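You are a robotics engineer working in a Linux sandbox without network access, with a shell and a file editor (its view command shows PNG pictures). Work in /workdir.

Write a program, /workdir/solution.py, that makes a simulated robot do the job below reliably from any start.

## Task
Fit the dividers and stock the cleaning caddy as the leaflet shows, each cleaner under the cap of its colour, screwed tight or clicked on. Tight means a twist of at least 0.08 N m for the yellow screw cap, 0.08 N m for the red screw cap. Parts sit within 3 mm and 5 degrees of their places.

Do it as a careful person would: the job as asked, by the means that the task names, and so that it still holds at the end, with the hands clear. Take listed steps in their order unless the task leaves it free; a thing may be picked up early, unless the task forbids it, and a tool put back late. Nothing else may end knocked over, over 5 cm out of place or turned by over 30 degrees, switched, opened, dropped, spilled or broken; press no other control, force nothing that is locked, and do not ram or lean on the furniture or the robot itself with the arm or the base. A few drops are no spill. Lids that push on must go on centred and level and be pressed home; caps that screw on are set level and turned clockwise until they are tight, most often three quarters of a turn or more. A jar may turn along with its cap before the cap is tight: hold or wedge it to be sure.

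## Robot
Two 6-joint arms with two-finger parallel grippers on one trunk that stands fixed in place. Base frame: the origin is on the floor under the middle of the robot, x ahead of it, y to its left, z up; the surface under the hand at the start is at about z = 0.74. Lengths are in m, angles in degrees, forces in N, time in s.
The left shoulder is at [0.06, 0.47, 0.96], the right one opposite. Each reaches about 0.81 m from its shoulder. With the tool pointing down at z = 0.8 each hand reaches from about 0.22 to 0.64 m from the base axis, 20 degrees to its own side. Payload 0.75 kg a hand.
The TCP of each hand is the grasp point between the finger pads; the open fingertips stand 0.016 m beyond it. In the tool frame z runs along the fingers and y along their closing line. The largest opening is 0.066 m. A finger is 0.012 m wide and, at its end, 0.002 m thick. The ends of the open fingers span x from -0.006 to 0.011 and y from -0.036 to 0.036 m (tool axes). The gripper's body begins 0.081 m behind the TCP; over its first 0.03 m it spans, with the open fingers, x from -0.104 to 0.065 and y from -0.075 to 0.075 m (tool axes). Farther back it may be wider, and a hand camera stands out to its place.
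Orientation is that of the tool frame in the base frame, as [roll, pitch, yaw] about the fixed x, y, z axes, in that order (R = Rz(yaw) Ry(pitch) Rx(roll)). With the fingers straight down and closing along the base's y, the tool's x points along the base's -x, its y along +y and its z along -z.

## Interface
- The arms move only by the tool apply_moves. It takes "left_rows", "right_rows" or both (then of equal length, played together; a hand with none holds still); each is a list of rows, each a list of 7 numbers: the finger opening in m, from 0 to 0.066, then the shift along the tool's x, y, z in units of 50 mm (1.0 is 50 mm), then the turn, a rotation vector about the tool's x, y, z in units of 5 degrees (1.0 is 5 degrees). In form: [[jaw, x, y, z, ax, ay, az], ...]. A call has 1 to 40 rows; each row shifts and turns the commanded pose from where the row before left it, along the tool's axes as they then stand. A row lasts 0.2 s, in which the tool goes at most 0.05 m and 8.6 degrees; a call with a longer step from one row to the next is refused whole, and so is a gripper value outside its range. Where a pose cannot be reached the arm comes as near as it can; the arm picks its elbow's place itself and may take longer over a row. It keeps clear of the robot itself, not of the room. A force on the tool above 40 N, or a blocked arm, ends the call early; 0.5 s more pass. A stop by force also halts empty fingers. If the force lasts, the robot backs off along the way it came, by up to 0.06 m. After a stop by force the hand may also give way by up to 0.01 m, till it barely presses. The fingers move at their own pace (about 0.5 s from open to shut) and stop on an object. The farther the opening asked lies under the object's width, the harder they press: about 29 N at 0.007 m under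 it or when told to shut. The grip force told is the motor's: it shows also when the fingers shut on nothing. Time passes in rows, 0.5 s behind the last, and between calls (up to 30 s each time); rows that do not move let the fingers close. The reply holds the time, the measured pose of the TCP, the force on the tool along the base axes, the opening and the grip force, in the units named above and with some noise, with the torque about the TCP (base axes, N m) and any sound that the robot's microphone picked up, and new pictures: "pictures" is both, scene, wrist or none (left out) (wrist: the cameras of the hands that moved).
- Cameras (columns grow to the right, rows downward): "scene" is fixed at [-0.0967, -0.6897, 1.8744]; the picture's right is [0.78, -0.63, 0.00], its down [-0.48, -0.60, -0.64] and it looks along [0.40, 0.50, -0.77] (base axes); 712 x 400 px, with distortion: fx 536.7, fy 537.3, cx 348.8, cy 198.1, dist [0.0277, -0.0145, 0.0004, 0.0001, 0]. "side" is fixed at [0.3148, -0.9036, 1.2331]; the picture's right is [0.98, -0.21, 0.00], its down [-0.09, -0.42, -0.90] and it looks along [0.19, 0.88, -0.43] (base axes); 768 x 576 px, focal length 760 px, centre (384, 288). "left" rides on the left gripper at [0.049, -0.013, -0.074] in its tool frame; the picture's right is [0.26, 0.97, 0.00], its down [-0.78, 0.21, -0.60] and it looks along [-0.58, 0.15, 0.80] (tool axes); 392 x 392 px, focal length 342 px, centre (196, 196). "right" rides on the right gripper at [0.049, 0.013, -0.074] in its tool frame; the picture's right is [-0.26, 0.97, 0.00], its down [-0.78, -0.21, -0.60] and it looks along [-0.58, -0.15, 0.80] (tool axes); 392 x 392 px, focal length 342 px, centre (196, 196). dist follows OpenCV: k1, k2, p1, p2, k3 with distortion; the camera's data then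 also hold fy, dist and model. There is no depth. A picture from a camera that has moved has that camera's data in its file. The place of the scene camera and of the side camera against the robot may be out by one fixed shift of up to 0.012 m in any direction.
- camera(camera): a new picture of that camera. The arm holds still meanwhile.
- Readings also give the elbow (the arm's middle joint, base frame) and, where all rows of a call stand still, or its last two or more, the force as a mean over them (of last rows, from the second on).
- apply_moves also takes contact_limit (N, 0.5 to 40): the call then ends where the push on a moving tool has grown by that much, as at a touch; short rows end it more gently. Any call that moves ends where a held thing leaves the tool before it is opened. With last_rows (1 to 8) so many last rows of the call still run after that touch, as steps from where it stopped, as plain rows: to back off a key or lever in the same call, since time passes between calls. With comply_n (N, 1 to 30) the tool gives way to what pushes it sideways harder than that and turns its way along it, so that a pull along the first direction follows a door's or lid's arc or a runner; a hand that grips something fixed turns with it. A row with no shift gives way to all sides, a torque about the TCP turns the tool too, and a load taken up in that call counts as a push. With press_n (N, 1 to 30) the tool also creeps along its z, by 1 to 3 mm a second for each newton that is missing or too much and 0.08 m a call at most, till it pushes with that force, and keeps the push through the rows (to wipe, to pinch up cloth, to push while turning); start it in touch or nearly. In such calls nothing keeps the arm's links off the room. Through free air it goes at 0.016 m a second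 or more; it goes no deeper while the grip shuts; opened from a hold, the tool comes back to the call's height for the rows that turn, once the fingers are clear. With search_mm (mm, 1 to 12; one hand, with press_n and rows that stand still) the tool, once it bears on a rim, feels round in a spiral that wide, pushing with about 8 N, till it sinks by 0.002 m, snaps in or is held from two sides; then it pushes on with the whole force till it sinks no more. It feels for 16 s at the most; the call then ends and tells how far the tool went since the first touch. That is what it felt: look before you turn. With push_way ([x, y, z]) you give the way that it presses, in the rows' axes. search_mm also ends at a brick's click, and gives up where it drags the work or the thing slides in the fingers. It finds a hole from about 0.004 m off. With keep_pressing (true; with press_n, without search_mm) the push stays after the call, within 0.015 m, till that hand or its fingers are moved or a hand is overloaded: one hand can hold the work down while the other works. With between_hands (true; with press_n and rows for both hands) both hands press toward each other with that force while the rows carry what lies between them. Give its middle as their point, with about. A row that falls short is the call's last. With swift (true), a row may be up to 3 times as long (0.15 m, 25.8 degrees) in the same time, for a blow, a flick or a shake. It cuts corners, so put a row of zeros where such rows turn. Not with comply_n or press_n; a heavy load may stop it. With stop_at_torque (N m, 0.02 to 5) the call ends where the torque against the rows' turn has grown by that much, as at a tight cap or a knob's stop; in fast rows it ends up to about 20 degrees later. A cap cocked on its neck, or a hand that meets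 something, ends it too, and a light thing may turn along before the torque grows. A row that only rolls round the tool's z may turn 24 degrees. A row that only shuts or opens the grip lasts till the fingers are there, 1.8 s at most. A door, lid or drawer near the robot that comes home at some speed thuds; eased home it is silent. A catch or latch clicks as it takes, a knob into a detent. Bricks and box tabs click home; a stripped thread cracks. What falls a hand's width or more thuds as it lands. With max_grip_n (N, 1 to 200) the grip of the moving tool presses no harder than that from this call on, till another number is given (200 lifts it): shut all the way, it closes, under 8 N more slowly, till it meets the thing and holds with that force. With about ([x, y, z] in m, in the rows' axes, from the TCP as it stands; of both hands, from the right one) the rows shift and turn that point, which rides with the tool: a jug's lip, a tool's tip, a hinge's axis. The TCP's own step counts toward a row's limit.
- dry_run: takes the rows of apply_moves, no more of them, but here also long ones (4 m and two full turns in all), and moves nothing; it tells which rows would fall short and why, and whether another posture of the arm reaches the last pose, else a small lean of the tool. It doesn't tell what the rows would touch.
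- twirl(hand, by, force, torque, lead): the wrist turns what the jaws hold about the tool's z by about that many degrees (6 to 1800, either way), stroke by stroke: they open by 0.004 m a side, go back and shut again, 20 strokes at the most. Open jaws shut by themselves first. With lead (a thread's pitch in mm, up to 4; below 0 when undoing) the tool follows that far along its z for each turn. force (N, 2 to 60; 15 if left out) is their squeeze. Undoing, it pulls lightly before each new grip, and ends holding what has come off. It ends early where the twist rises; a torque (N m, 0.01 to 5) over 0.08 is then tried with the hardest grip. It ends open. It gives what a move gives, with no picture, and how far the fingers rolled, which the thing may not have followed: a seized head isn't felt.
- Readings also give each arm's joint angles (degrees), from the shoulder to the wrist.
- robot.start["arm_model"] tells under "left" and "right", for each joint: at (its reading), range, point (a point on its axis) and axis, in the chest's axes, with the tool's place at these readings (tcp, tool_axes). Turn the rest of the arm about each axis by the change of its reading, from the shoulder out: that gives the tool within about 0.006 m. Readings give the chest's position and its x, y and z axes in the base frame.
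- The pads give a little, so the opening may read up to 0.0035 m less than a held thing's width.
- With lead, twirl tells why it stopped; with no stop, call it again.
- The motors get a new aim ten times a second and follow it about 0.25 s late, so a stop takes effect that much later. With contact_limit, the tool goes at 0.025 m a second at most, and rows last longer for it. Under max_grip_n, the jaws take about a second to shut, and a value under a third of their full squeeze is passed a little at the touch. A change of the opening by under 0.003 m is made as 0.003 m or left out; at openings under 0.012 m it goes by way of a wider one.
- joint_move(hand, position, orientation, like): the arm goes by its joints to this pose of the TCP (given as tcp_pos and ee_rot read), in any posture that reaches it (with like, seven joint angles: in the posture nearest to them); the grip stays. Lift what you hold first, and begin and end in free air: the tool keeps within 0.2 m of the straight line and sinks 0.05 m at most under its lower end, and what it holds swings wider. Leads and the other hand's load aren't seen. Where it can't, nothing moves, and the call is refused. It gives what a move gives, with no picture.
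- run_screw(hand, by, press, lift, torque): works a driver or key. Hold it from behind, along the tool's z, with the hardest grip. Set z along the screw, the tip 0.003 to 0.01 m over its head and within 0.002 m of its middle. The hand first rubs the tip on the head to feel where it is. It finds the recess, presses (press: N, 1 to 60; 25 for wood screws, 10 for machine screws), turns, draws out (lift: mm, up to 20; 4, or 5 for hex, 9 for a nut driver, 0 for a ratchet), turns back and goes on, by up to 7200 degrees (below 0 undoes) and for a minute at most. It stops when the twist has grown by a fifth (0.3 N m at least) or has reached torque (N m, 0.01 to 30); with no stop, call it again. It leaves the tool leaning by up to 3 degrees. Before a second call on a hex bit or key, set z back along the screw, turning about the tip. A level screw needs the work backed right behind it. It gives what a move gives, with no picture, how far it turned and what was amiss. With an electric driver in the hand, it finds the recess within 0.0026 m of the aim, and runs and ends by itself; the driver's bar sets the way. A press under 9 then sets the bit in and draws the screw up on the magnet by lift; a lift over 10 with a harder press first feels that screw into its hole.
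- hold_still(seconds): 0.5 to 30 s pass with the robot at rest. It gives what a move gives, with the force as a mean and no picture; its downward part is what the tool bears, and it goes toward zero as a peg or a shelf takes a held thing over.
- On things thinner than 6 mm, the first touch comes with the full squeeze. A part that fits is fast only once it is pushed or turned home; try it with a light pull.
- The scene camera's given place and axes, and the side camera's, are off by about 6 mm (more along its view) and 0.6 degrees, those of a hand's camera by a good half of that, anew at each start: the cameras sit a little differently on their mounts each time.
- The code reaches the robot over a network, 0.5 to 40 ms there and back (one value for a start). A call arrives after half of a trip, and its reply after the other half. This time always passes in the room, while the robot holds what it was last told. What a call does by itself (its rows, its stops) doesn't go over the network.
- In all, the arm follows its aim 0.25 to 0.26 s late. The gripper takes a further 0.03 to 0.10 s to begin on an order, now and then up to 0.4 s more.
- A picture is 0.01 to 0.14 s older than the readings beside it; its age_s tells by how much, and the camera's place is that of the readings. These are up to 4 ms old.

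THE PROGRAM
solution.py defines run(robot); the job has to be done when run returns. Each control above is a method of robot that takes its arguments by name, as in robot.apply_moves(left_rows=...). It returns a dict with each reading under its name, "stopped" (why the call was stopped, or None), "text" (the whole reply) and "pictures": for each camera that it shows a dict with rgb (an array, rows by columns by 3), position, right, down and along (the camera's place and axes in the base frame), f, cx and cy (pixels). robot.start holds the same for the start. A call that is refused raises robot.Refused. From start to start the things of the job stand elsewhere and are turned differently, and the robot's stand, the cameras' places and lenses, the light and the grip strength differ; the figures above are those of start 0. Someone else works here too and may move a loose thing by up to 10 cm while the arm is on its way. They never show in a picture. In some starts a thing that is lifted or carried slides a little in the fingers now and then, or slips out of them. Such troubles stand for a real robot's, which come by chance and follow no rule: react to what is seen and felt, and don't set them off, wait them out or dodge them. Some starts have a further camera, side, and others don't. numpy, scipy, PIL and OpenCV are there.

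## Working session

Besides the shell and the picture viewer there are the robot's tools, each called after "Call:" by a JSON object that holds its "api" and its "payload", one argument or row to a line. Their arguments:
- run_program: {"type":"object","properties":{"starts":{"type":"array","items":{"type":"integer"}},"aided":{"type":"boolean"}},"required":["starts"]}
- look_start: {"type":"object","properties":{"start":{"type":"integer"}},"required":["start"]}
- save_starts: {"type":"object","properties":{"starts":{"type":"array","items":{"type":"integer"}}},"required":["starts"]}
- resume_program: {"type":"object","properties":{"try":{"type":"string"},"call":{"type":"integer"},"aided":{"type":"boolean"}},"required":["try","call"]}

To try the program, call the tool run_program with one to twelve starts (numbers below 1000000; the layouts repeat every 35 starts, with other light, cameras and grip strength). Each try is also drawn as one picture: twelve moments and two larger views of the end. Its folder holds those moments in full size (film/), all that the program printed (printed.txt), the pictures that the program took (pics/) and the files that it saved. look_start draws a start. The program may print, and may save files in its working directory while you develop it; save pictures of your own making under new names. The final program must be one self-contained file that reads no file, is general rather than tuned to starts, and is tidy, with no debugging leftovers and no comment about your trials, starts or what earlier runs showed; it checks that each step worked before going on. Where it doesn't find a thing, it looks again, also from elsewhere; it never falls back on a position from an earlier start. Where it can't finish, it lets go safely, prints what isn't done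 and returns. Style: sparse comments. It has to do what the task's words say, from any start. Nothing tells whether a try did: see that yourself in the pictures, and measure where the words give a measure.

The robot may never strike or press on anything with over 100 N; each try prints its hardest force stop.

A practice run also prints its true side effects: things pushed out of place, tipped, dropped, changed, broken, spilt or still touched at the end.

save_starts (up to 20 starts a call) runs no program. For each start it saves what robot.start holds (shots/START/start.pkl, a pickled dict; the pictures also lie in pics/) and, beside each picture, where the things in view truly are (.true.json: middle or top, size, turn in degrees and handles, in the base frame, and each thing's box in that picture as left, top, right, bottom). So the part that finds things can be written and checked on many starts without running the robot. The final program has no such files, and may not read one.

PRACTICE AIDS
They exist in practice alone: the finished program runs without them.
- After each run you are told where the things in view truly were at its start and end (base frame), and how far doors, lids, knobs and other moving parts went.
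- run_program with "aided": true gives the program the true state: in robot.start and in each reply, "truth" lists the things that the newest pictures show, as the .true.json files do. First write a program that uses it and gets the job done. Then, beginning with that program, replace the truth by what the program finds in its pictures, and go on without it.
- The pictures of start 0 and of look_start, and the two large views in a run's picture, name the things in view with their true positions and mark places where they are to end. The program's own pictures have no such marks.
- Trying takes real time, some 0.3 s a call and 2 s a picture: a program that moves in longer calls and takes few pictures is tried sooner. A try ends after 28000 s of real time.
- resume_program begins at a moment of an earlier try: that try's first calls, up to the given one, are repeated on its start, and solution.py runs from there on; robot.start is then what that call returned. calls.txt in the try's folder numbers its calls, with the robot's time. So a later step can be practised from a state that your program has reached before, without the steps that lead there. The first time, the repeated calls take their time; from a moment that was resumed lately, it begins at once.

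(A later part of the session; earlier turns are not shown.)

```bash
cd /workdir && cat src/g_body.py src/h_search.py src/i_handle.py
```

```text
FAST, STEADY, SLOW = 0.04, 0.025, 0.008
OPEN = 0.066


class Trouble(Exception):
    pass


def raised(T, dz):
    return frame(T[:3, 3] + UP * dz, T[:3, :3])


@lru_cache(maxsize=None)
def skin(solid, pitch=0.009):
    """Points spread over a solid's surface."""
    corners, points = solid.verts, []
    for a, b, c in corners[ConvexHull(corners).simplices]:
        n = int(max(norm(a - b), norm(b - c), norm(c - a)) / pitch) + 1
        points += [a + (b - a) * i / n + (c - a) * j / n for i in range(n + 1) for j in range(n + 1 - i)]
    points = np.vstack([corners, points])
    return points[np.unique(np.rint(points / pitch * 1.5), axis=0, return_index=True)[1]]


@lru_cache(maxsize=None)
def hand_skin(jaw):
    return np.vstack([skin(s) for s in finger_shapes(jaw, False)] + [skin(s, 0.02) for s in GRIPPER])


class Body(Scene):
    """Moving and looking."""

    def __init__(self, robot):
        super().__init__(robot.start)
        self.robot = robot

    def call(self, control, **arguments):
        reply = getattr(self.robot, control)(**arguments)
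        for arm in self.arms:
            arm.sense(reply)
        return reply

    def shoot(self, arm):
        pic = Picture(self.robot.camera(camera=arm.name)["pictures"][arm.name])
        arm.took(pic)
        return pic

    def look(self, arm, first=()):
        pic = self.shoot(arm)
        first = list(first)
        return self.observe(arm, pic, first + [thing for thing in self.known() if thing not in first])

    def bones(self, arm, T):
        """Balls that cover the forearm and hand: their centres and radii."""
        q = arm.joints(T, -4 * DEG)
        points = arm.chain(arm.q if q is None else q)[1]
        balls = np.array([(0, 0, 0, 25), (0, 25, -30, 35), (0, -25, -30, 35), (0, 45, -90, 42), (0, -45, -90, 42),
                          (42, 0, -90, 30), (-45, 0, -130, 40), (-90, 0, -125, 38), (0, 0, -150, 45)]) * MM
        fore = np.c_[np.linspace(points[2], points[3], 6), np.full(6, 0.05)]
        return np.vstack([np.c_[carry(T, balls[:, :3]), balls[:, 3]], fore])

    def other(self, arm):
        return self.left if arm is self.right else self.right

    def apart(self, arm, T, other_at=None):
        other = self.other(arm)
        a, b = self.bones(arm, T), self.bones(other, other.where() if other_at is None else other_at)
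        return (np.linalg.norm(a[:, None, :3] - b[:, :3], axis=2) - a[:, 3:] - b[:, 3]).min()

    def room(self, points, skip=(), placed=None, least=0.04):
        """How near the points come to any thing; placed gives things other poses than their present ones."""
        least = min(least, KEEP_OUT.distance(points))
        for thing in self.known():
            if thing in skip:
                continue
            near = carry(inv((placed or {}).get(thing, thing.where())), points)
            near = near[np.linalg.norm(near - thing.middle, axis=1) < thing.radius + least]
            for solid in thing.solids if len(near) else ():
                least = min(least, solid.distance(near))
        return least

    def load_of(self, arm):
        return [thing for thing in self.known() if thing.rides_on(arm)]

    def clearance(self, arm, T):
        """Room around the hand and its load in free travel; trays are allowed for by height alone."""
        points, load = [hand_skin(round(arm.jaw if arm.held is None else arm.width, 3))], self.load_of(arm)
        for thing in load:
            points += [carry(inv(arm.where()) @ thing.where(), skin(solid, 0.015)) for solid in thing.solids]
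        points = carry(T, np.vstack(points))
        return min(self.room(points, load), points[:, 2].min() - TABLE - 0.015)

    def route(self, arm, goals, pace):
        """Tool poses along straight lines through the goals, and their joints; None if out of range."""
        poses, path, T, q = [], [], arm.where(), arm.q
        for goal in goals:
            end = arm.joints(goal, -3 * DEG)
            if end is None:
                return None
            rough = arm.side * (end[0] - q[0] - end[5] + q[5])
            change = goal[:3, :3] @ T[:3, :3].T
            turn = rough + wrap(heading(change) - rough)
            rest, shift = rotvec(about(2, -turn) @ change), goal[:3, 3] - T[:3, 3]
            n = int(max(norm(shift), np.hypot(turn, norm(rest)) / 3.5) / pace) + 1
            for f in np.arange(1, n + 1) / n:
                poses.append(frame(T[:3, 3] + f * shift, about(2, f * turn) @ rot(f * rest) @ T[:3, :3]))
                path.append(arm.joints(poses[-1], -5 * DEG))
                if path[-1] is None:
                    return None
            T, q = goal, end
        return poses, path

    def follow(self, paths, free=True):
        """Lead the arms along their joint paths."""
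        before = {arm: arm.q for arm in paths}
        rows = {arm: arm.rows(path) for arm, path in paths.items()}
        count = max(map(len, rows.values()))
        for first in range(0, count, 40):
            part = {arm.name + "_rows": np.array(own + [[arm.jaw] + [0] * 6] * (count - len(own)))[first:first + 40].tolist()
                    for arm, own in rows.items()}
            reply = self.call("apply_moves", **part)
            stopped = reply["stopped"] or ("out of reach" if "out of reach" in reply["text"] else None)
            if stopped:
                for arm in paths:
                    arm.aim = arm.read
                raise Trouble(f"stopped on the way: {stopped}")
        for arm in paths if free else ():
            arm.learn(before[arm])

    def move(self, arm, *goals, pace=STEADY, free=True):
        route = self.route(arm, goals, pace)
        if route is None:
            raise Trouble(f"the {arm.name} hand does not reach that far")
        self.follow({arm: route[1]}, free)

    def settle(self, arm, goal, point=(0, 0, 0), within=MM, tries=4, free=True):
        """Come down anew until the point, given in the tool, stands at its place; the joints stop a little at random."""
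        for k in range(tries):
            miss = carry(goal, point) - carry(arm.where(), point)
            if norm(miss[:2]) < within * (1 + k / 8) and abs(miss[2]) < 3.5 * MM:
                return
            self.move(arm, self.drawn_in(arm, raised(goal, 0.007)), goal, pace=0.005, free=free)

    def drawn_in(self, arm, T):
        """The pose itself if it is in reach, else the nearest such pose toward the shoulder."""
        inward = (arm.shoulder - T[:3, 3]) * (1, 1, 0)
        for step in np.arange(0, 0.16, 0.01):
            near = frame(T[:3, 3] + step * inward / norm(inward), T[:3, :3])
            if arm.joints(near) is not None:
                return near
        return T

    def leaned(self, arm, T, pivot):
        """The pose itself if it is in reach, else the pose tipped about the pivot until it is."""
        axis = about(2, self.bearing(arm, pivot))[:, 1]
        for angle in np.arange(0, 12) * DEG:
            near = frame(pivot, rot(-angle * axis)) @ frame(-pivot) @ T
            if arm.joints(near, -DEG) is not None:
                return near
        return T

    def way_to(self, arm, goal, pace):
        """A joint path to the goal over everything in between."""
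        here, best = arm.where(), None
        wanted = min(0.018, self.clearance(arm, here) - MM, self.clearance(arm, goal) - MM)
        for rise in (None, 0, 0.02, 0.04, 0.07, 0.1, 0.14):
            level = max(here[2, 3], goal[2, 3]) + (rise or 0)
            vias = [self.drawn_in(arm, raised(T, level - T[2, 3])) for T in (here, goal) if level > T[2, 3] + MM]
            route = self.route(arm, ([] if rise is None else vias) + [goal], pace)
            if route:
                spare = min(self.clearance(arm, T) - (0.018 if min(norm((T - end)[:2, 3]) for end in (here, goal)) > 0.03
                                                       else wanted) for T in route[0])
                if spare >= 0:
                    return route[1]
                if best is None or spare > best[0] + 2 * MM:
                    best = spare, route[1]
        if best is None:
            raise Trouble(f"the {arm.name} hand has no way to go")
        return best[1]

    def travel(self, goals):
        paths = {arm: self.way_to(arm, goal, STEADY if arm.held else FAST) for arm, goal in goals.items()}
        for arm, path in paths.items():
            other = self.other(arm)
            if other not in goals and min(self.apart(arm, arm.reached(q)) for q in path) < 0.012:
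                self.follow({other: self.way_to(other, self.home(other), STEADY)})
        self.follow(paths)

    def back_off(self, arm, height):
        """Rise after a push or a stop, and give the motors a known aim again."""
        arm.aim = arm.read
        self.move(arm, self.drawn_in(arm, raised(arm.where(), height)), pace=0.015, free=False)
        arm.aim = arm.chain(arm.q - arm.rest(arm.q))[0]
        self.call("joint_move", hand=arm.name, position=arm.aim[:3, 3].tolist(),
                  orientation=Rotation.from_matrix(arm.aim[:3, :3]).as_euler("xyz", degrees=True).tolist(),
                  like=np.degrees(np.insert(arm.q, 2, 0)).tolist())

    def jaws(self, arm, opening, **options):
        arm.jaw = float(np.clip(opening, 0, OPEN))
        return self.call("apply_moves", **{arm.name + "_rows": [[arm.jaw, 0, 0, 0, 0, 0, 0]]}, **options)

    def vantage(self, arm, target, yaw, lean, distance, other_at=()):
        """A pose, as near as may be to the wished one, whose camera has the target in the middle."""
        options = product(range(-60, 61, 15), range(-30, 41, 10), (1, 0.85, 1.15, 1.3, 1.5, 0.7))
        for turn, tip, scale in sorted(options, key=lambda o: abs(o[0]) + abs(o[1]) + 90 * abs(o[2] - 1)):
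            R = pointing(yaw + turn * DEG, lean + tip * DEG)
            T = frame(target - R @ carry(arm.camera.pose, UP * distance * scale), R)
            if (arm.joints(T, 6 * DEG) is not None and T[2, 3] > TABLE + 0.08 and self.clearance(arm, T) > 0.03
                    and all(self.apart(arm, T, at) > 0.035 for at in other_at)):
                return T
        raise Trouble(f"the {arm.name} camera has no place to look from")

    @staticmethod
    def bearing(arm, point):
        return np.arctan2(*(point - arm.shoulder)[1::-1])

    def home(self, arm):
        return frame((0.3, -0.33 * arm.side, 1.0), pointing(arm.side * 25 * DEG))
SURVEY = {"left": ((0.54, 0.13, 0), (0.47, 0.27, -10), (0.45, 0.08, 15), (0.63, 0.15, -40)),
          "right": ((0.55, -0.38, 0), (0.56, -0.35, 35), (0.52, -0.13, 0), (0.52, -0.1, -35))}


class Search(Body):
    """Finding the things."""

    def __init__(self, robot):
        super().__init__(robot)
        self.label_known = False

    def overview(self, arm, x, y, turn=0, distance=0.38):
        target = np.array([x, y, TABLE + 0.03])
        return self.vantage(arm, target, self.bearing(arm, target) + turn * DEG, -8 * DEG, distance)

    def study(self, arm, pic, wanted):
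        shares = self.observe(arm, pic, self.known())
        for thing in wanted:
            if shares.get(thing, 0) < GOOD_FIT and self.find(arm, pic, thing):
                shares[thing] = 1.0
        return shares

    def calibrate(self, arm, shots):
        """The fingers show where the camera sits on the hand; the picture that agrees best with the rest is used."""
        fits = []
        for pic in shots:
            arm.took(pic)
            fits.append(self.fit_fingers(arm, pic))
        fits = [fit for fit in fits if fit[2] and fit[2].share > 0.6]
        if fits:
            self.belief.fuse(*min(fits, key=lambda a: sum(norm((a[2].step - b[2].step)[:3]) for b in fits)))

    def survey(self):
        """Look over the table. The pictures are gone through twice, as the first pass finds the wrists' errors."""
        shots = {arm: [] for arm in self.arms}
        for arm in self.arms:
            arm.jaw = OPEN
        for k in range(4):
            self.travel({arm: self.overview(arm, *SURVEY[arm.name][k]) for arm in self.arms})
            for arm in self.arms:
                shots[arm].append(self.shoot(arm))
        for arm in self.arms:
            self.calibrate(arm, shots[arm])
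        prior = self.belief.P.copy()
        for _ in range(2):
            self.belief.P, self.label_known = prior.copy(), False
            for thing in self.things:
                thing.pose = None
            for arm in self.arms:
                arm.errors[[0, *range(6, 18)]] = 0
            for k in range(4):
                for arm in self.arms:
                    arm.took(shots[arm][k])
                for arm in self.arms:
                    self.study(arm, shots[arm][k], [thing for thing in self.things[::-1] if thing.pose is None])
                    self.read_label(arm, shots[arm][k])

    def read_label(self, arm, pic):
        side = self.label_side(arm, pic) if self.caddy.pose is not None and not self.label_known else 0
        if side:
            self.label_known = True
            self.caddy.pose = self.caddy.pose @ standing(0, 0, 0, (side < 0) * np.pi)

    def seek(self, arm, thing):
        """Look for a thing around its last known place, then all over the table."""
        spots = [] if thing.pose is None else [(*thing.centre()[:2], turn) for turn in (0, 40, -40)]
        tries = [(arm, spot) for spot in spots + list(SURVEY[arm.name])]
        tries += [(each, (x, -y * each.side, turn)) for each in (arm, self.other(arm))
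                  for x, y, turn in product((0.55, 0.33), (0.1, 0.28, 0.45), (-25, 25))]
        for each, spot in tries:
            if each.held:
                continue
            try:
                self.travel({each: self.overview(each, *spot)})
            except Trouble:
                continue
            if self.study(each, self.shoot(each), [thing]).get(thing, 0) > GOOD_FIT:
                return
        raise Trouble(f"the {thing.name} cannot be found")

    def find_label(self):
        arm = self.right
        for k in range(6):
            if self.label_known:
                return
            T = self.caddy.where()
            facing = heading(T) + np.pi / 2
            facing = wrap(facing - self.bearing(arm, T[:3, 3]), np.pi) + self.bearing(arm, T[:3, 3]) + (k % 2) * np.pi
            eye = arm if k < 4 else self.left
            try:
                self.travel({eye: self.vantage(eye, self.caddy.centre(), wrap(facing), 0, 0.28 + 0.04 * (k // 2))})
            except Trouble:
                continue
            pic = self.shoot(eye)
            self.study(eye, pic, [self.caddy])
            self.read_label(eye, pic)
        if not self.label_known:
            raise Trouble("the caddy's label cannot be seen")
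PAD = np.array([1.5, 0, 6]) * MM
SQUEEZE = {"push cap": 14}
Grip = namedtuple("Grip", "cost tool point width opening")


def gripping(cost, point, R, width, opening):
    point = np.array(point, float)
    return Grip(cost, frame(point - R @ PAD, R), point, width, opening)


class Handling(Search):
    """Choosing grips, and picking things up and letting them go."""

    def cap_on(self, thing):
        return next((cap for cap in self.caps if cap.parent is thing), None)

    def grips(self, arm, thing):
        """Ways to take a thing, as tool poses in the thing's frame."""
        if thing is self.caddy:
            for side, x, yaw, lean, roll in product((1, -1), (0, 12, -12), (0, 180), range(-10, 41, 10), (0, 5, -5, 10, -10)):
                yield gripping(abs(x) + abs(lean) + 5 * abs(roll), np.array([x, side * 67.7, 49]) * MM,
                               pointing(yaw * DEG, lean * DEG, roll * DEG), 3 * MM, 0.03)
        elif thing.kind == "divider":
            spots = (0, 18, 55, 70, 82) if thing is self.dividers[0] else (18, 32, 45)
            for x, side, yaw, lean, roll in product(spots, (1, -1), (0, 180), range(0, 41, 10), range(-36, 37, 3)):
                yield gripping(0.12 * x + 0.3 * lean + 2 * abs(roll), np.array([side * x, 0, 45]) * MM,
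                               pointing(yaw * DEG, lean * DEG, roll * DEG), 3 * MM, 0.02)
        else:
            piece = self.cap_on(thing) or thing
            base, width = heading(thing.where()), 2 * piece.half[0]
            heights = {"bottle": (75, 80), "shaker": (76,), "can": (88,)}.get(piece.kind, (max(12, 700 * piece.height),))
            foot = 0 if piece is thing else piece.pose[2, 3]
            yaws = base + np.arange(4) * np.pi / 2 if piece.kind == "bottle" else np.radians(np.arange(-180, 180, 15))
            leans = (0,) if thing.kind == "screw cap" else range(0, 36, 5)
            rolls = (0, 3, -3) if piece in self.cleaners else (0,)
            for height, yaw, lean, roll, slack in product(heights, yaws, leans, rolls, (18, 9)):
                turn = abs(wrap(yaw - self.bearing(arm, thing.centre()))) / DEG
                yield gripping(height - heights[0] + lean + 6 * abs(roll) + 0.2 * turn + 2 * (18 - slack),
                               UP * (foot + height * MM), pointing(yaw - base, lean * DEG, roll * DEG),
                               width, min(OPEN, width + slack * MM))

    def hand_room(self, T, jaw, thing):
        return self.room(carry(T, hand_skin(round(jaw, 3))), [thing, self.cap_on(thing)])

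    def squared(self, thing, tool, point):
        """The tool's pose on the thing once the fingers have squeezed it square."""
        across = tool[:3, 1] * (1, 1, 0)
        if thing.kind in ("caddy", "divider", "bottle") and not self.cap_on(thing):
            across = np.rint(across / np.abs(across).max() * 0.7)
        turn = np.cross(tool[:3, 1], across / norm(across))
        R = rot(turn * np.arcsin(norm(turn)) / max(norm(turn), 1e-9)) @ tool[:3, :3]
        return frame(point - R @ (carry(inv(tool), point) * (1, 0, 1)), R)

    def choose(self, arm, thing, places, lift, rise):
        """The easiest grip that has room and reach both where the thing stands and at one of its places."""
        T, options = thing.where(), []
        for grip in sorted(self.grips(arm, thing), key=lambda grip: grip.cost):
            if options and grip.cost > min(option[0] for option in options):
                break
            tool = T @ grip.tool
            if arm.joints(tool, 3 * DEG) is None or arm.joints(raised(tool, lift)) is None:
                continue
            spare = self.hand_room(tool, grip.opening, thing)
            held = self.squared(thing, grip.tool, grip.point)
            for extra, place in places if spare > MM else ():
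                tool = place @ held
                if arm.joints(tool, 4 * DEG) is not None and arm.joints(raised(tool, rise), 2 * DEG) is not None:
                    tool = raised(tool, 0.006 if thing.kind == "divider" else 0)
                    room = min(spare, self.hand_room(tool, min(OPEN, grip.width + 0.01), thing))
                    if room > MM:
                        options.append((grip.cost + extra + 4 * max(0, 7 - room / MM), grip, place))
        if not options:
            raise Trouble(f"no grip on the {thing.name} is in reach")
        return min(options, key=lambda option: option[0])[1:]

    def pick(self, arm, thing, grip, lift):
        hover = max(thing.height - grip.point[2], 0.008) + 0.03
        arm.jaw = OPEN
        self.travel({arm: self.drawn_in(arm, raised(thing.where() @ grip.tool, hover))})
        thing.loosen(spread(2, 0.2, 1.5 if thing.kind == "divider" else 0, 1))
        shares = self.look(arm, [thing])
        if max(shares.get(thing, 0), shares.get(self.cap_on(thing), 0)) < GOOD_FIT:
            raise Trouble(f"the {thing.name} is not where it was")
        arm.jaw = grip.opening
        tool = self.leaned(arm, thing.where() @ grip.tool, carry(thing.where(), grip.point))
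        self.move(arm, self.drawn_in(arm, raised(tool, hover - 0.014)), pace=SLOW)
        self.move(arm, tool, pace=SLOW)
        self.settle(arm, tool, within=2.5 * MM, tries=2)
        if thing.kind == "divider":  # tip it about its foot, or it would lever its tray along
            arm.jaw, foot = 0.009, carry(inv(tool) @ thing.where(), grip.point * (1, 1, 0.2))
            self.move(arm, tool @ frame((0, foot[1], 0)), pace=SLOW)
        self.jaws(arm, 0, max_grip_n=SQUEEZE.get((self.cap_on(thing) or thing).kind, 200))
        if not grip.width - 5 * MM < arm.width < grip.width + 6 * MM or arm.width < MM:
            raise Trouble(f"the fingers missed the {thing.name}")
        thing.hand_to(arm)
        thing.pose, arm.held, arm.gripped = inv(self.squared(thing, inv(thing.pose), grip.point)), thing, arm.width
        thing.loosen(spread(1.5, 1.5, 2, 1.5))
        self.move(arm, self.drawn_in(arm, raised(arm.where(), lift)), pace=0.015)

    def holding(self, arm, pose):
        """The tool's pose that puts its load at this pose."""
        return self.leaned(arm, pose @ inv(arm.held.pose), pose[:3, 3])

    def release(self, arm, parent):
        thing, arm.held = arm.held, None
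        thing.hand_to(parent)
        self.jaws(arm, arm.width + 0.011)
        return thing

    def let_go(self, arm, parent, height=0.05):
        self.release(arm, parent)
        self.move(arm, self.drawn_in(arm, raised(arm.where(), height)), pace=0.015)
        self.jaws(arm, OPEN)

    def stand(self, thing, z, sigmas):
        thing.put(standing(*thing.pose[:2, 3], z, heading(thing.pose)), sigmas, thing.parent)

    def post(self, eye, target, worker_at):
        """Send the free hand to watch the other one's work."""
        eye.jaw = OPEN
        yaw = self.bearing(eye, target) + eye.side * 5 * DEG
        self.travel({eye: self.vantage(eye, target, yaw, 12 * DEG, 0.25, worker_at)})
```

```bash
cd /workdir && cat src/j_job.py devrun.py x1.py g.sh build.py ov.py lib.py
```

```text
BENCH = standing(0.3, 0.03, TABLE, -np.pi / 2)
ATTEMPTS = 5


class Job(Handling):
    """The leaflet's steps."""

    def __init__(self, robot):
        super().__init__(robot)
        self.done = set()

    def hand_for(self, thing):
        return self.left if thing in self.caps + self.dividers else self.right

    def fetch_caddy(self, caddy):
        """Bring the caddy to where both hands reach it upright, its label to the front."""
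        arm, eye = self.right, self.left
        for _ in range(4):
            off = gap(caddy.where(), BENCH)
            turn = wrap(heading(BENCH) - heading(caddy.where()))
            if arm.held is None and norm(off[:2]) < 0.012 and abs(turn) < 6 * DEG:
                return
            places = [(200 * share, standing(*BENCH[:3, 3] + (0.05 * share, -0.1 * share, 0), heading(BENCH) - share * turn))
                      for share in (0, 0.3, 0.6, 1)]
            grip, place = self.choose(arm, caddy, places, 0.03, 0.03)
            self.travel({eye: self.home(eye)})
            self.pick(arm, caddy, grip, 0.03)
            routes = []
            for x, y, lift in product((0.34, 0.38, 0.3), (-0.04, -0.09, 0.02), (0.03, 0.05)):
                vias = [standing(x, y, TABLE + lift, heading(T)) for T in (caddy.where(), place)] + [raised(place, lift)]
                route = self.route(arm, [self.holding(arm, T) for T in vias], STEADY)
                if route:
                    routes.append((min(0.01, *(self.clearance(arm, T) for T in route[0])), route[1]))
            if not routes:
                raise Trouble("the caddy has no way to go")
            print('   caddy room',max(r[0] for r in routes))  # dbg
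            self.follow({arm: max(routes, key=lambda route: route[0])[1]})
            self.post(eye, caddy.centre(), [arm.where(), self.holding(arm, place)])
            self.look(eye, [caddy])
            self.move(arm, self.holding(arm, raised(place, 0.008)), pace=SLOW)
            self.look(eye, [caddy])
            self.move(arm, self.holding(arm, place), pace=0.005, free=False)
            self.let_go(arm, None)
            self.stand(caddy, TABLE, spread(3, 0.2, 0.1, 2))
            if self.look(eye, [caddy]).get(caddy, 0) < GOOD_FIT:
                raise Trouble("the caddy is not seen where it was set down")
        raise Trouble("the caddy is not at the work place")

    def host(self, part):
        return self.cleaners[self.caps.index(part)] if part in self.caps else self.caddy

    def seats(self, part):
        """The poses that a part may take on its host, each with a cost."""
        if part is self.dividers[0]:
            return [(0, standing(0, 0, CADDY_FLOOR, yaw)) for yaw in (0, np.pi)]
        if part in self.dividers:
            side = 1 if part is self.dividers[1] else -1
            return [(0, standing(side * CELL[0] / 2, 0, CADDY_FLOOR, yaw)) for yaw in (np.pi / 2, -np.pi / 2)]
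        yaw = heading(part.where()) - heading(self.host(part).where())
        if part in self.caps:
            return [(0.05 * abs(turn), standing(0, 0, CAP_SEATS[self.host(part).kind], yaw + turn * DEG))
                    for turn in range(-90, 91, 15)]
        _, _, column, row = STOCK[self.cleaners.index(part)]
        if part.kind == "bottle":
            yaw -= wrap(yaw, np.pi / 2)
        return [(100 * abs(turn), standing(column * CELL[0], row * CELL[1], CADDY_FLOOR, yaw + turn * np.pi / 2))
                for turn in (0, 1, -1)]

    def off(self, part, seat):
        return gap(self.host(part).where() @ seat, part.where())

    def over(self, arm, seat, height):
        return self.holding(arm, self.host(arm.held).where() @ raised(seat, height))

    def watch(self, part):
        """Both cameras look at a part and its host."""
        first = [self.caddy, self.host(part), part]
        seen = [self.look(arm, dict.fromkeys(first)) for arm in self.arms]
        found = {thing for shares in seen for thing, share in shares.items() if share > GOOD_FIT}
        if any(thing.parent is self.caddy for thing in found - {part}):
            found.add(self.caddy)
        for thing in first[1:]:
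            if thing not in found and self.cap_on(thing) not in found:
                raise Trouble(f"the {thing.name} is not seen where it should be")

    def bring(self, arm, part, lift, rise):
        """Pick a part up and hold it over its seat, with the other hand watching."""
        host = self.host(part)
        if arm.held is None:
            grip, place = self.choose(arm, part, [(cost, host.where() @ seat) for cost, seat in self.seats(part)], lift, rise)
            print('grip',part.name,grip.point/MM,'cost %.0f'%grip.cost,Rotation.from_matrix((part.where()@grip.tool)[:3,:3]).as_euler('xyz',degrees=True))  # dbg
            part.seat = inv(host.where()) @ place
            self.pick(arm, part, grip, lift)
        tool = self.over(arm, part.seat, 0)
        target = carry(host.where() @ part.seat, UP * (0.06 if host is self.caddy else 0))
        self.post(self.other(arm), target, [tool, raised(tool, rise)])
        self.travel({arm: self.over(arm, part.seat, rise)})
        return part.seat

    def line_up(self, arm, seat, height, within):
        """Look and correct until the load hangs this high over its seat."""
        part = arm.held
        for k in range(5):
            self.watch(part)
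            off = self.off(part, raised(seat, height))
            print('   off',off/U)  # dbg
            if off[2] < 5 * MM and norm(off[:2]) < within * (1 + k / 5) and norm(off[3:]) < (1.5 + k) * DEG:
                return
            self.move(arm, self.over(arm, seat, height), pace=SLOW)
            self.settle(arm, self.over(arm, seat, height), part.pose[:3, 3], within, 2)
        raise Trouble(f"the {part.name} does not come over its place")

    def fit_divider(self, divider):
        arm = self.left
        seat = self.bring(arm, divider, 0.04, 0.075)
        self.line_up(arm, seat, 0.066, 1.6 * MM)
        for height in (0.045, 0.022, 0.004):
            self.move(arm, self.over(arm, seat, height), pace=0.005, free=False)
            self.caddy.loosen(spread(1, 0, 0, 0.5))
            divider.loosen(spread(0.5, 0.5, 1, 1))
            self.watch(divider)
            off = self.off(divider, seat)
            print('   off',off/U)  # dbg
            if off[2] > height + 0.012:
                raise Trouble(f"the {divider.name} does not go down")
        self.let_go(arm, self.caddy)
        divider.put(seat, spread(2, 2, 1.5, 1.5), self.caddy)
        self.watch(divider)
        print('   END off',self.off(divider,seat)/U)  # dbg
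        divider.put(seat, spread(0.4, 0.3, 0.4, 0.2), self.caddy)

    def set_down(self, arm, seat):
        cleaner = arm.held
        self.line_up(arm, seat, 0.006, 3 * MM)
        self.move(arm, self.over(arm, seat, -MM), pace=0.004, free=False)
        self.settle(arm, self.over(arm, seat, -MM), cleaner.pose[:3, 3], free=False)
        print('   off',self.off(cleaner,seat)/U)  # dbg
        self.let_go(arm, self.caddy, 0.06)
        self.stand(cleaner, CADDY_FLOOR, spread(2, 0.3, 0.2, 3))
        self.watch(cleaner)

    def stock(self, cleaner):
        arm = self.right
        if arm.held or not self.in_cell(cleaner):
            seat = self.bring(arm, cleaner, 0.03, 0.075)
            self.line_up(arm, seat, 0.073, 3.5 * MM)
            self.move(arm, self.over(arm, seat, 0.007), pace=0.012)
            self.set_down(arm, seat)
        self.centred(cleaner)  # dbg
        if not self.in_cell(cleaner):
            raise Trouble(f"the {cleaner.name} is not in its cell")

    def centre(self, cleaner):
        """Lift a closed cleaner a little by its cap, and stand it square in the middle of its cell."""
        for _ in range(3):
            if self.left.held is None and self.centred(cleaner):
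                return
            self.set_down(self.left, self.bring(self.left, cleaner, 0.007, 0.007))
        if not self.centred(cleaner):
            raise Trouble(f"the {cleaner.name} is not in the middle of its cell")

    def in_cell(self, cleaner):
        off = self.off(cleaner, self.seats(cleaner)[0][1])
        return norm(off[:2]) < 0.015 and off[2] < 0.02

    def centred(self, cleaner):
        off = self.off(cleaner, self.seats(cleaner)[0][1])
        print('   END off',cleaner.name,off/U)  # dbg
        return norm(off[:2]) < 1.9 * MM and abs(off[5]) < 2.5 * DEG

    def close(self, cap):
        arm, cleaner = self.left, self.host(cap)
        above = cleaner.height - CAP_SEATS[cleaner.kind]
        seat = self.bring(arm, cap, 0.03, above + 0.015)
        self.line_up(arm, seat, above + 0.006, 1.5 * MM)
        self.move(arm, self.over(arm, seat, 0.0), pace=0.003, free=False)
        cleaner.loosen(spread(1, 0, 0.5, 1))
        cap.loosen(spread(0.5, 1, 1, 0))
        self.watch(cap)
        print('   off',self.off(cap,seat)/U); tr(self,cap.paint)  # dbg
        if cap.kind == "screw cap":
            self.call("twirl", hand=arm.name, by=720, force=15, torque=0.15, lead=3)
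            arm.jaw, arm.held = arm.width, None
            self.stand(cleaner, CADDY_FLOOR, spread(3, 0.3, 0.2, 15))
        else:
            self.call("apply_moves", left_rows=[[arm.jaw] + [0] * 6] * 20, press_n=25)
            tr(self,cap.paint)  # dbg
            arm.aim = arm.read
            self.release(arm, cleaner)
            self.stand(cleaner, CADDY_FLOOR, spread(3, 0.3, 0.2, 1))
        cap.put(seat, spread(1, 3, 2, 0), cleaner)
        self.back_off(arm, 0.04)
        self.jaws(arm, OPEN)
        self.watch(cap)
        print('   END off',self.off(cap,seat)/U); tr(self,cap.paint,'caddy')  # dbg
        self.centre(cleaner)
        tr(self,cap.paint,'caddy')  # dbg

    def recover(self, thing):
        """Come clear of whatever went wrong, and find the thing again unless it is still held."""
        for arm in self.arms:
            if arm.held and abs(arm.width - arm.gripped) > min(4 * MM, 0.6 * arm.gripped):
                print(f"the {arm.held.name} slipped out")
                lost, arm.held = arm.held, None
                lost.hand_to(None)
                self.stand(lost, TABLE + TRAY, spread(10, 2, 0.2, 10))
            if arm.held is None:
                self.jaws(arm, arm.width + 0.011)
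            self.back_off(arm, 0.03 if arm.where()[2, 3] > 0.88 else 0.06)
            if arm.held is None:
                self.jaws(arm, OPEN)
        if not any(arm.held for arm in self.arms):
            self.seek(self.hand_for(thing), thing)

    def attempt(self, step, thing):
        for _ in range(ATTEMPTS):
            try:
                step(thing)
                self.done.add(thing)
                return
            except Trouble as trouble:
                print(f"trying again: {trouble}")
                tr(self,thing.name.split()[0])  # dbg
                self.recover(thing)
        raise Trouble(f"gave up on the {thing.name}")

    def steps(self):
        return ([(self.fetch_caddy, self.caddy)] + [(self.fit_divider, part) for part in self.dividers]
                + [(self.stock, part) for part in self.cleaners] + [(self.close, part) for part in self.caps])

    def prepare(self):
        self.survey()
        for thing in self.things:
            if thing.pose is None:
                self.seek(self.hand_for(thing), thing)
        self.find_label()
import pickle,time,os,sys
from PIL import Image,ImageDraw
np.set_printoptions(suppress=True,linewidth=200,formatter={'float':lambda x:'%6.2f'%x})
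U=np.repeat([MM,DEG],3)
_src=open('/workdir/lib.py').read();exec(_src[_src.index('def tname'):_src.index('class _U')])
class Logged:
    def __init__(s,robot,n=0): s.robot=robot;s.start=robot.start;s.Refused=robot.Refused;s.n=n;s.L=[('start',{},robot.start)];s.last=robot.start;s.truth={};s.note(robot.start)
    def note(s,r):
        s.last=r
    def __getattr__(s,name):
        def f(**kw):
            r=getattr(s.robot,name)(**kw);s.n+=1;s.L.append((name,kw,r));s.note(r)
            odd=[l for l in r['text'].split('\n') if l and not l.startswith(('left_','right_','chest','t:')) and 'joints allow' not in l and not(name=='camera' and 'png' in l)]
            if name!='camera':
                hs=[h for h in('left','right') if h+'_rows' in kw or kw.get('hand')==h]
                print(f"[{s.n}] {r['t']:.0f}s",name if name!='apply_moves' else max(len(kw.get(h+'_rows',())) for h in hs),{k:v for k,v in kw.items() if 'rows' not in k and name!='joint_move' and k!='max_grip_n'} or '',*[f"{h[0]} {r[h+'_tcp_pos']} w{r[h+'_grip_width']} g{r[h+'_grasp_force']} F{r[h+'_contact_force']}" for h in hs],r['stopped'] or '',odd or '')
            return r
        return f
def instrument(cls):
    obs,mv=cls.observe,cls.move
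    def observe(s,arm,pic,things):
        sh=obs(s,arm,pic,things);print(f'   [{s.robot.n}] {arm.name} sees',' '.join(f"{t.name.replace(' ','_')[:10]}:{v:.2f}" for t,v in sh.items()))
        if SAVE:
            im=overlay(s,arm,pic,1.25);ImageDraw.Draw(im).text((3,3),f'{s.robot.n} {arm.name}',fill=(255,0,0));os.makedirs('ov',exist_ok=True);im.save(f'ov/{s.robot.n:03d}{arm.name[0]}.jpg',quality=90)
        return sh
    def move(s,arm,*goals,**kw):
        mv(s,arm,*goals,**kw);print('        miss',gap(goals[-1],arm.where())/U)
    cls.observe,cls.move=observe,move
SAVE=True
class _P(pickle.Pickler):
    def persistent_id(s,o):
        if isinstance(o,type) and globals().get(o.__name__) is o and o.__module__==_P.__module__: return o.__name__
        if isinstance(o,Logged): return 'None'
class _U(pickle.Unpickler):
    def persistent_load(s,n): return globals().get(n)
def checkpoint(job,tag):
    _P(open(f'ck_{tag}.pkl','wb')).dump((job.robot.n,job));print('=== checkpoint',tag,'call',job.robot.n)
def restore(robot,path):
    n,job=_U(open('/workdir/runs/'+path,'rb')).load();job.robot=Logged(robot,n);return job
def dump(job): pickle.dump(job.robot.L,open('log.pkl','wb'))
def tr(job,*names):
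    if 'truth' not in job.robot.start: return
    r=job.robot.robot.camera(camera='scene');job.robot.n+=1;job.robot.L.append(('camera',{},r))
    for t in r.get('truth',()):
        if any(n in t['name'] for n in names): print('      TRUE',*[v if k in('name','centre') else f'{k}={v}' for k,v in t.items() if k not in('box','size','handles')])
def run(robot):
    instrument(Job);job=Job(Logged(robot))
    try:
        out=sys.stdout;sys.stdout=open('quiet.txt','w');job.prepare();sys.stdout=out
        for step,thing in job.steps(): job.attempt(step,thing);checkpoint(job,thing.name.replace(' ',''))
    finally: dump(job)
#!/bin/bash
grep -E "^grip|END|check|trying|TRUE|slipped|meet|sound|twirl|stopped|$2" runs/$1*/printed.txt | grep -v "^\[.*max_grip" | cut -c1-${3:-200}
import glob,sys
def source(debug=True):
    s='\n\n'.join(open(f).read().rstrip()+'\n' for f in sorted(glob.glob('/workdir/src/*.py')))
    return s if debug else '\n'.join(l for l in s.split('\n') if not l.endswith('# dbg'))
if __name__=='__main__':
    s=source(len(sys.argv)>1)
    for extra in sys.argv[1:]: s+='\n\n'+open(extra).read()
    open('/workdir/solution.py','w').write(s);compile(s,'solution.py','exec');print(len(s.split('\n')),'lines')
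import sys,glob
from mont import mont
d=glob.glob('runs/'+sys.argv[1]+'*')[0];cols=int(sys.argv[2]);sc=float(sys.argv[3])
fs=[]
for a in sys.argv[4:]:
    if '-' in a:
        lo,hi=map(int,a.split('-'));fs+=[f for f in sorted(glob.glob(d+'/ov/*.jpg')) if lo<=int(f.split('/')[-1][:3])<=hi]
    else: fs+=glob.glob(f'{d}/ov/{int(a):03d}*.jpg')
mont(fs,'v/m.png',cols,sc)
import glob,pickle,time,sys
for _f in sorted(glob.glob('/workdir/src/*.py')): exec(compile(open(_f).read(),_f,'exec'))
import truth as TR
from PIL import Image
from mont import mont
np.set_printoptions(suppress=True,linewidth=200,formatter={'float':lambda x:'%6.2f'%x})
U=np.repeat([MM,DEG],3)
def tname(n):
    w=n.split()
    if n=='cleaning caddy': return 'caddy'
    if w[-1] in('cap','lid'): return w[0]+' cap'
    return n
def true_pose(things,thing):
    c=[t for t in things if thing.name.startswith(tname(t['name']))]
    if not c: return None
    t=min(c,key=lambda t:np.linalg.norm(np.array(t['centre'])-thing.centre()))
    return t
def errs(sc,things):
    for th in sc.known():
        t=true_pose(things,th)
        if t is None: continue
        per={'caddy':np.pi,'divider':np.pi,'bottle':np.pi/2}.get(th.kind)
        print('   %-16s'%th.name,(th.centre()-t['centre'])/MM,'%5.1f'%(wrap(heading(th.where())-t['yaw']*DEG,per)/DEG if per else 0),'sd',np.sqrt(np.diag(sc.belief.P)[th.slots])/U)
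def overlay(sc,arm,pic,scale=1.5,things=None):
    im=cv2.resize(pic.rgb,None,fx=scale,fy=scale,interpolation=cv2.INTER_CUBIC);C=arm.camera.where()
    arm.fingers.solids=finger_shapes(round(arm.width,4),True)
    for th in (things or sc.known())+[arm.fingers]:
        if th.pose is None: continue
        o=Outline(pic,th,inv(C)@th.where(),sc.pieces(C,th))
        if len(o.uv)==0: continue
        off,w=o.search(pic,3);good=((abs(off)<1.1)&(w>.08)).any(1)
        for uv,g in zip(o.uv,good): cv2.circle(im,tuple(int(x) for x in ((uv+.5)*scale-.5)*8),8,(255,0,255) if g else (0,255,255),-1,8,3)
    return Image.fromarray(im)
class Replay:
    def __init__(s,L): s.L=L;s.start=L[0][2];s.n=0
    def __getattr__(s,name):
        def f(**kw):
            s.n+=1;assert s.L[s.n][0]==name,(s.n,name,s.L[s.n][0]);return s.L[s.n][2]
        return f
def truth_of(L):
    T={}
    for _,_,r in L:
        for t in r.get('truth',()): T[(t['name'],round(t['centre'][0],2) if t['name']=='short divider' else 0)]=t
    return list(T.values())
class _U(pickle.Unpickler):
    def persistent_load(s,n): return globals().get(n)
def load_ck(path): return _U(open('/workdir/runs/'+path,'rb')).load()
```

View /workdir/start0/pics/000_scene.png

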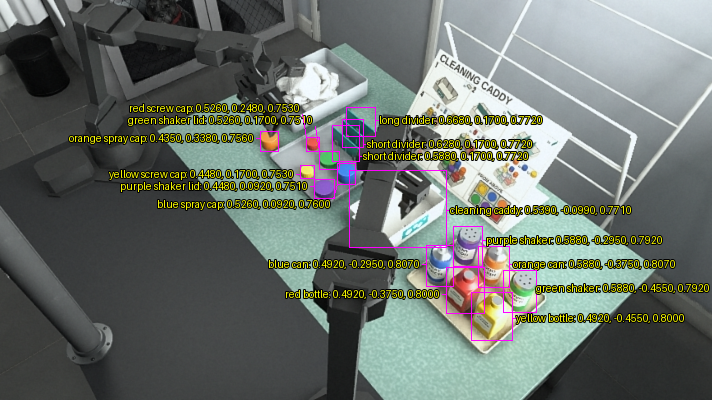

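```bash
cd /workdir && ls runs runs/019*; ./g.sh 019 "off" 220 | tail -70; cat shots/4/pics/000_scene.true.json | head -c 2500
```

```text
runs:
003_start0
004_start0
004_start3
005_start30
006_start0
007_start0
008_start0
009_start1
009_start2
009_start4
009_start5
009_start7
009_start9
010_start1
011_start1
012_start1
013_start1
014_start2
015_start3
016_start3
017_start3
018_start4
019_start4

runs/019_start4:
calls.txt
ck_bluecan.pkl
ck_caddy.pkl
ck_greenshaker.pkl
ck_longdivider.pkl
ck_orangecan.pkl
ck_purpleshaker.pkl
ck_redbottle.pkl
ck_shortdivider1.pkl
ck_shortdivider2.pkl
ck_yellowbottle.pkl
film
film.png
log.pkl
ov
pics
printed.txt
quiet.txt
solution.py
   off [ -0.61   0.18  20.89   0.08   0.33   0.25]
   off [ -0.13   0.64   2.52   0.03  -0.05   0.12]
   END off [  3.09   2.04  -0.39  -0.09  -0.16  -0.08]
=== checkpoint shortdivider2 call 124
grip yellow bottle [  0.00   0.00  75.00] cost 33 [-179.92  14.92 -89.52]
   off [  3.68  -0.44   2.27  -0.95  -1.83  -0.58]
[136] 168s 11  r [0.3307, 0.0891, 0.8376] w0.0518 g29.7 F[-3.5, -6.8, -2.1] stopped in row 5 (right hand): the force on the tool passed its limit at 40 N (the readings are from after the stop); the commanded pose is now 
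trying again: stopped on the way: stopped in row 5 (right hand): the force on the tool passed its limit at 40 N (the readings are from after the stop); the commanded pose is now the measured one
      TRUE yellow bottle [0.326, 0.088, 0.805] yaw=-89.0 tilt=5 foot_top_z=[0.746, 0.865]
      TRUE yellow screw cap [0.464, 0.342, 0.749] yaw=-139.0 tilt=0 foot_top_z=[0.74, 0.759]
   off [  2.60  16.96  14.94   1.83  -0.59   0.12]
   off [ -0.80   1.84   0.99  -0.05  -0.14  -0.15]
   off [  0.59   2.68   5.69   0.69   0.35   0.25]
   off [  0.64   0.07  -0.18   0.19  -0.00  -0.19]
   off [  1.11   2.55   2.82   0.58  -0.28   0.17]
   END off yellow bottle [  1.07   1.19   1.13   0.02  -0.07   0.80]
=== checkpoint yellowbottle call 167
grip blue can [  0.00   0.00  88.00] cost 2 [-179.91  -0.14 -150.00]
   off [ -3.08   4.83  11.78   0.43  -0.08   0.09]
   off [  0.05  -1.45  -3.35   0.06   0.18  -0.09]
trying again: the blue can is not seen where it should be
      TRUE blue can [0.331, 0.02, 0.807] yaw=-88.0 tilt=0 foot_top_z=[0.744, 0.87]
      TRUE blue spray cap [0.518, 0.092, 0.76] yaw=-90.0 tilt=0 foot_top_z=[0.744, 0.776]
   off [ -0.27  -0.07  -3.70   0.07   0.05  -0.50]
   off [ -0.54   0.22   1.59   0.13   0.15  -0.45]
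   off [  0.86   1.47   2.16   0.43  -0.28   0.14]
   END off blue can [  0.37   0.81   0.85   0.11   0.18  -0.00]
=== checkpoint bluecan call 207
grip orange can [  0.00   0.00  88.00] cost 7 [179.89   0.16 -135.00]
   off [ -3.51   2.01   0.43   0.11   0.45   0.12]
   off [  0.04  -0.01  -2.25   0.09   0.11  -0.19]
   off [  0.44   0.06   0.58  -0.18   0.16   0.17]
   off [  0.92   0.41   0.70   0.10  -0.15  -0.10]
   END off orange can [ -0.10   0.33   0.55  -0.01   0.06  -0.00]
=== checkpoint orangecan call 230
grip green shaker [  0.00   0.00  76.00] cost 8 [-179.99   4.97 -165.00]
   off [ -0.64   4.19   7.51  -0.28  -1.68   0.10]
   off [ -0.36   0.98  -0.53  -0.32  -0.05  -0.21]
   off [ -2.09  -0.03  -1.50  -0.29   0.20  -0.13]
   off [ -0.26   0.54   4.43   0.18   0.07  -0.09]
   END off green shaker [ -0.80  -0.84  -0.26   0.01  -0.01  -0.00]
=== checkpoint greenshaker call 258
grip purple shaker [  0.00   0.00  76.00] cost 5 [179.92  -0.35 -135.00]
   off [ -3.11   3.44   1.19   0.64  -0.29  -0.07]
   off [ -0.48   1.29  -0.63   0.12  -0.08  -0.14]
trying again: the purple shaker is not seen where it should be
      TRUE purple shaker [0.26, 0.018, 0.798] yaw=-89.0 tilt=1 foot_top_z=[0.75, 0.847]
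      TRUE purple shaker lid [0.447, 0.091, 0.751] yaw=-90.0 tilt=0 foot_top_z=[0.744, 0.759]
   off [ -1.40  -3.76  -0.88  -1.87   0.24  -0.13]
   off [ -1.11  -0.41  -1.08  -0.01   0.27  -0.07]
   off [  0.58   1.41   1.56   0.69  -0.01   0.10]
   off [  0.41   0.03  -0.03   0.03  -0.07  -0.18]
   END off purple shaker [ -0.62   0.43  -0.06  -0.18   0.01   0.00]
=== checkpoint purpleshaker call 301
grip red bottle [  0.00   0.00  80.00] cost 7 [179.98  -0.06 -179.59]
   off [ -2.80   0.77   0.49   0.45   0.36  -0.44]
   off [  0.78   0.57   0.39  -0.45  -0.26  -0.27]
   off [  0.23  -0.56  -0.39  -0.06  -0.02  -0.15]
   END off red bottle [ -1.52  -0.03   0.19  -0.05  -0.00   0.11]
=== checkpoint redbottle call 320
grip yellow cap [  0.00   0.00  13.30] cost 1 [179.98   0.05 165.00]
   off [ -1.39  -0.40   6.40  -0.17  -1.82   0.04]
   off [  0.86   0.49  -1.07   0.09  -0.46  -0.02]
   off [  0.21  -0.17   7.05  -0.33  -0.07   0.32]
      TRUE yellow bottle [0.329, 0.09, 0.8] yaw=-88.0 tilt=0 foot_top_z=[0.744, 0.856]
      TRUE yellow screw cap [0.329, 0.089, 0.858] yaw=-141.0 tilt=0 foot_top_z=[0.848, 0.867]
[338] 444s twirl {'hand': 'left', 'by': 720, 'force': 15, 'torque': 0.15, 'lead': 3} l [0.3392, 0.0887, 0.8657] w0.0661 g0.2 F[-1.2, 1.3, -0.7] the twist at the wrist rose to the torque asked for ['stops so far: 1, the h
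    for step,thing in job.steps(): job.attempt(step,thing);checkpoint(job,thing.name.replace(' ',''))
    self.back_off(arm, 0.04)
  File "solution.py", line 1053, in back_off
{"time_s": 0.0, "things": [{"name": "cleaning caddy", "centre": [0.52, -0.06, 0.771], "size": [0.234, 0.139, 0.062], "yaw": 173.0, "tilt": 0, "foot_top_z": [0.74, 0.802], "box": [297, 173, 373, 237]}, {"name": "long divider", "centre": [0.668, 0.17, 0.772], "size": [0.202, 0.003, 0.056], "yaw": -90.0, "tilt": 0, "foot_top_z": [0.744, 0.8], "box": [240, 210, 278, 265]}, {"name": "short divider", "centre": [0.628, 0.17, 0.772], "size": [0.131, 0.003, 0.056], "yaw": -90.0, "tilt": 0, "foot_top_z": [0.744, 0.8], "box": [258, 221, 282, 262]}, {"name": "short divider", "centre": [0.588, 0.17, 0.772], "size": [0.131, 0.003, 0.056], "yaw": -90.0, "tilt": 0, "foot_top_z": [0.744, 0.8], "box": [268, 226, 293, 266]}, {"name": "yellow bottle", "centre": [0.492, -0.455, 0.8], "size": [0.054, 0.054, 0.112], "yaw": -90.0, "tilt": 0, "foot_top_z": [0.744, 0.856], "box": [382, 115, 400, 146]}, {"name": "blue can", "centre": [0.492, -0.295, 0.807], "size": [0.05, 0.05, 0.126], "yaw": -90.0, "tilt": 0, "foot_top_z": [0.744, 0.87]}, {"name": "orange can", "centre": [0.588, -0.375, 0.807], "size": [0.05, 0.05, 0.126], "yaw": -90.0, "tilt": 0, "foot_top_z": [0.744, 0.87], "box": [352, 119, 366, 138]}, {"name": "green shaker", "centre": [0.588, -0.455, 0.792], "size": [0.054, 0.054, 0.096], "yaw": -90.0, "tilt": 0, "foot_top_z": [0.744, 0.84], "box": [361, 109, 375, 133]}, {"name": "purple shaker", "centre": [0.588, -0.295, 0.792], "size": [0.054, 0.054, 0.096], "yaw": -90.0, "tilt": 0, "foot_top_z": [0.744, 0.84], "box": [341, 135, 355, 158]}, {"name": "red bottle", "centre": [0.492, -0.375, 0.8], "size": [0.054, 0.054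, 0.112], "yaw": -90.0, "tilt": 0, "foot_top_z": [0.744, 0.856], "box": [375, 128, 392, 153]}, {"name": "yellow screw cap", "centre": [0.464, 0.342, 0.749], "size": [0.036, 0.036, 0.019], "yaw": -139.0, "tilt": 0, "foot_top_z": [0.74, 0.759], "box": [282, 303, 295, 317]}, {"name": "blue spray cap", "centre": [0.526, 0.092, 0.76], "size": [0.05, 0.05, 0.032], "yaw": -90.0, "tilt": 0, "foot_top_z": [0.744, 0.776], "box": [303, 228, 319, 247]}, {"name": "orange spray cap", "centre": [0.448, 0.248, 0.76], "size": [0.05, 0.05, 0.032], "yaw": -90.0, "tilt": 0, "foot_top_z": [0.744, 0.776], "box": [300, 275, 318, 295]}, {"name": "green shaker lid", "centre": [0.526, 0.17, 0.751], "size": [0.055, 0.055, 0.015], "yaw": -90.0, "tilt": 0, "foot_top_z": [0.744, 0.759], "box": [290, 249, 309, 266]}, {"name": "purple shaker lid", "centre": [0.448, 0.092, 0.751], "size": [0.055,
```

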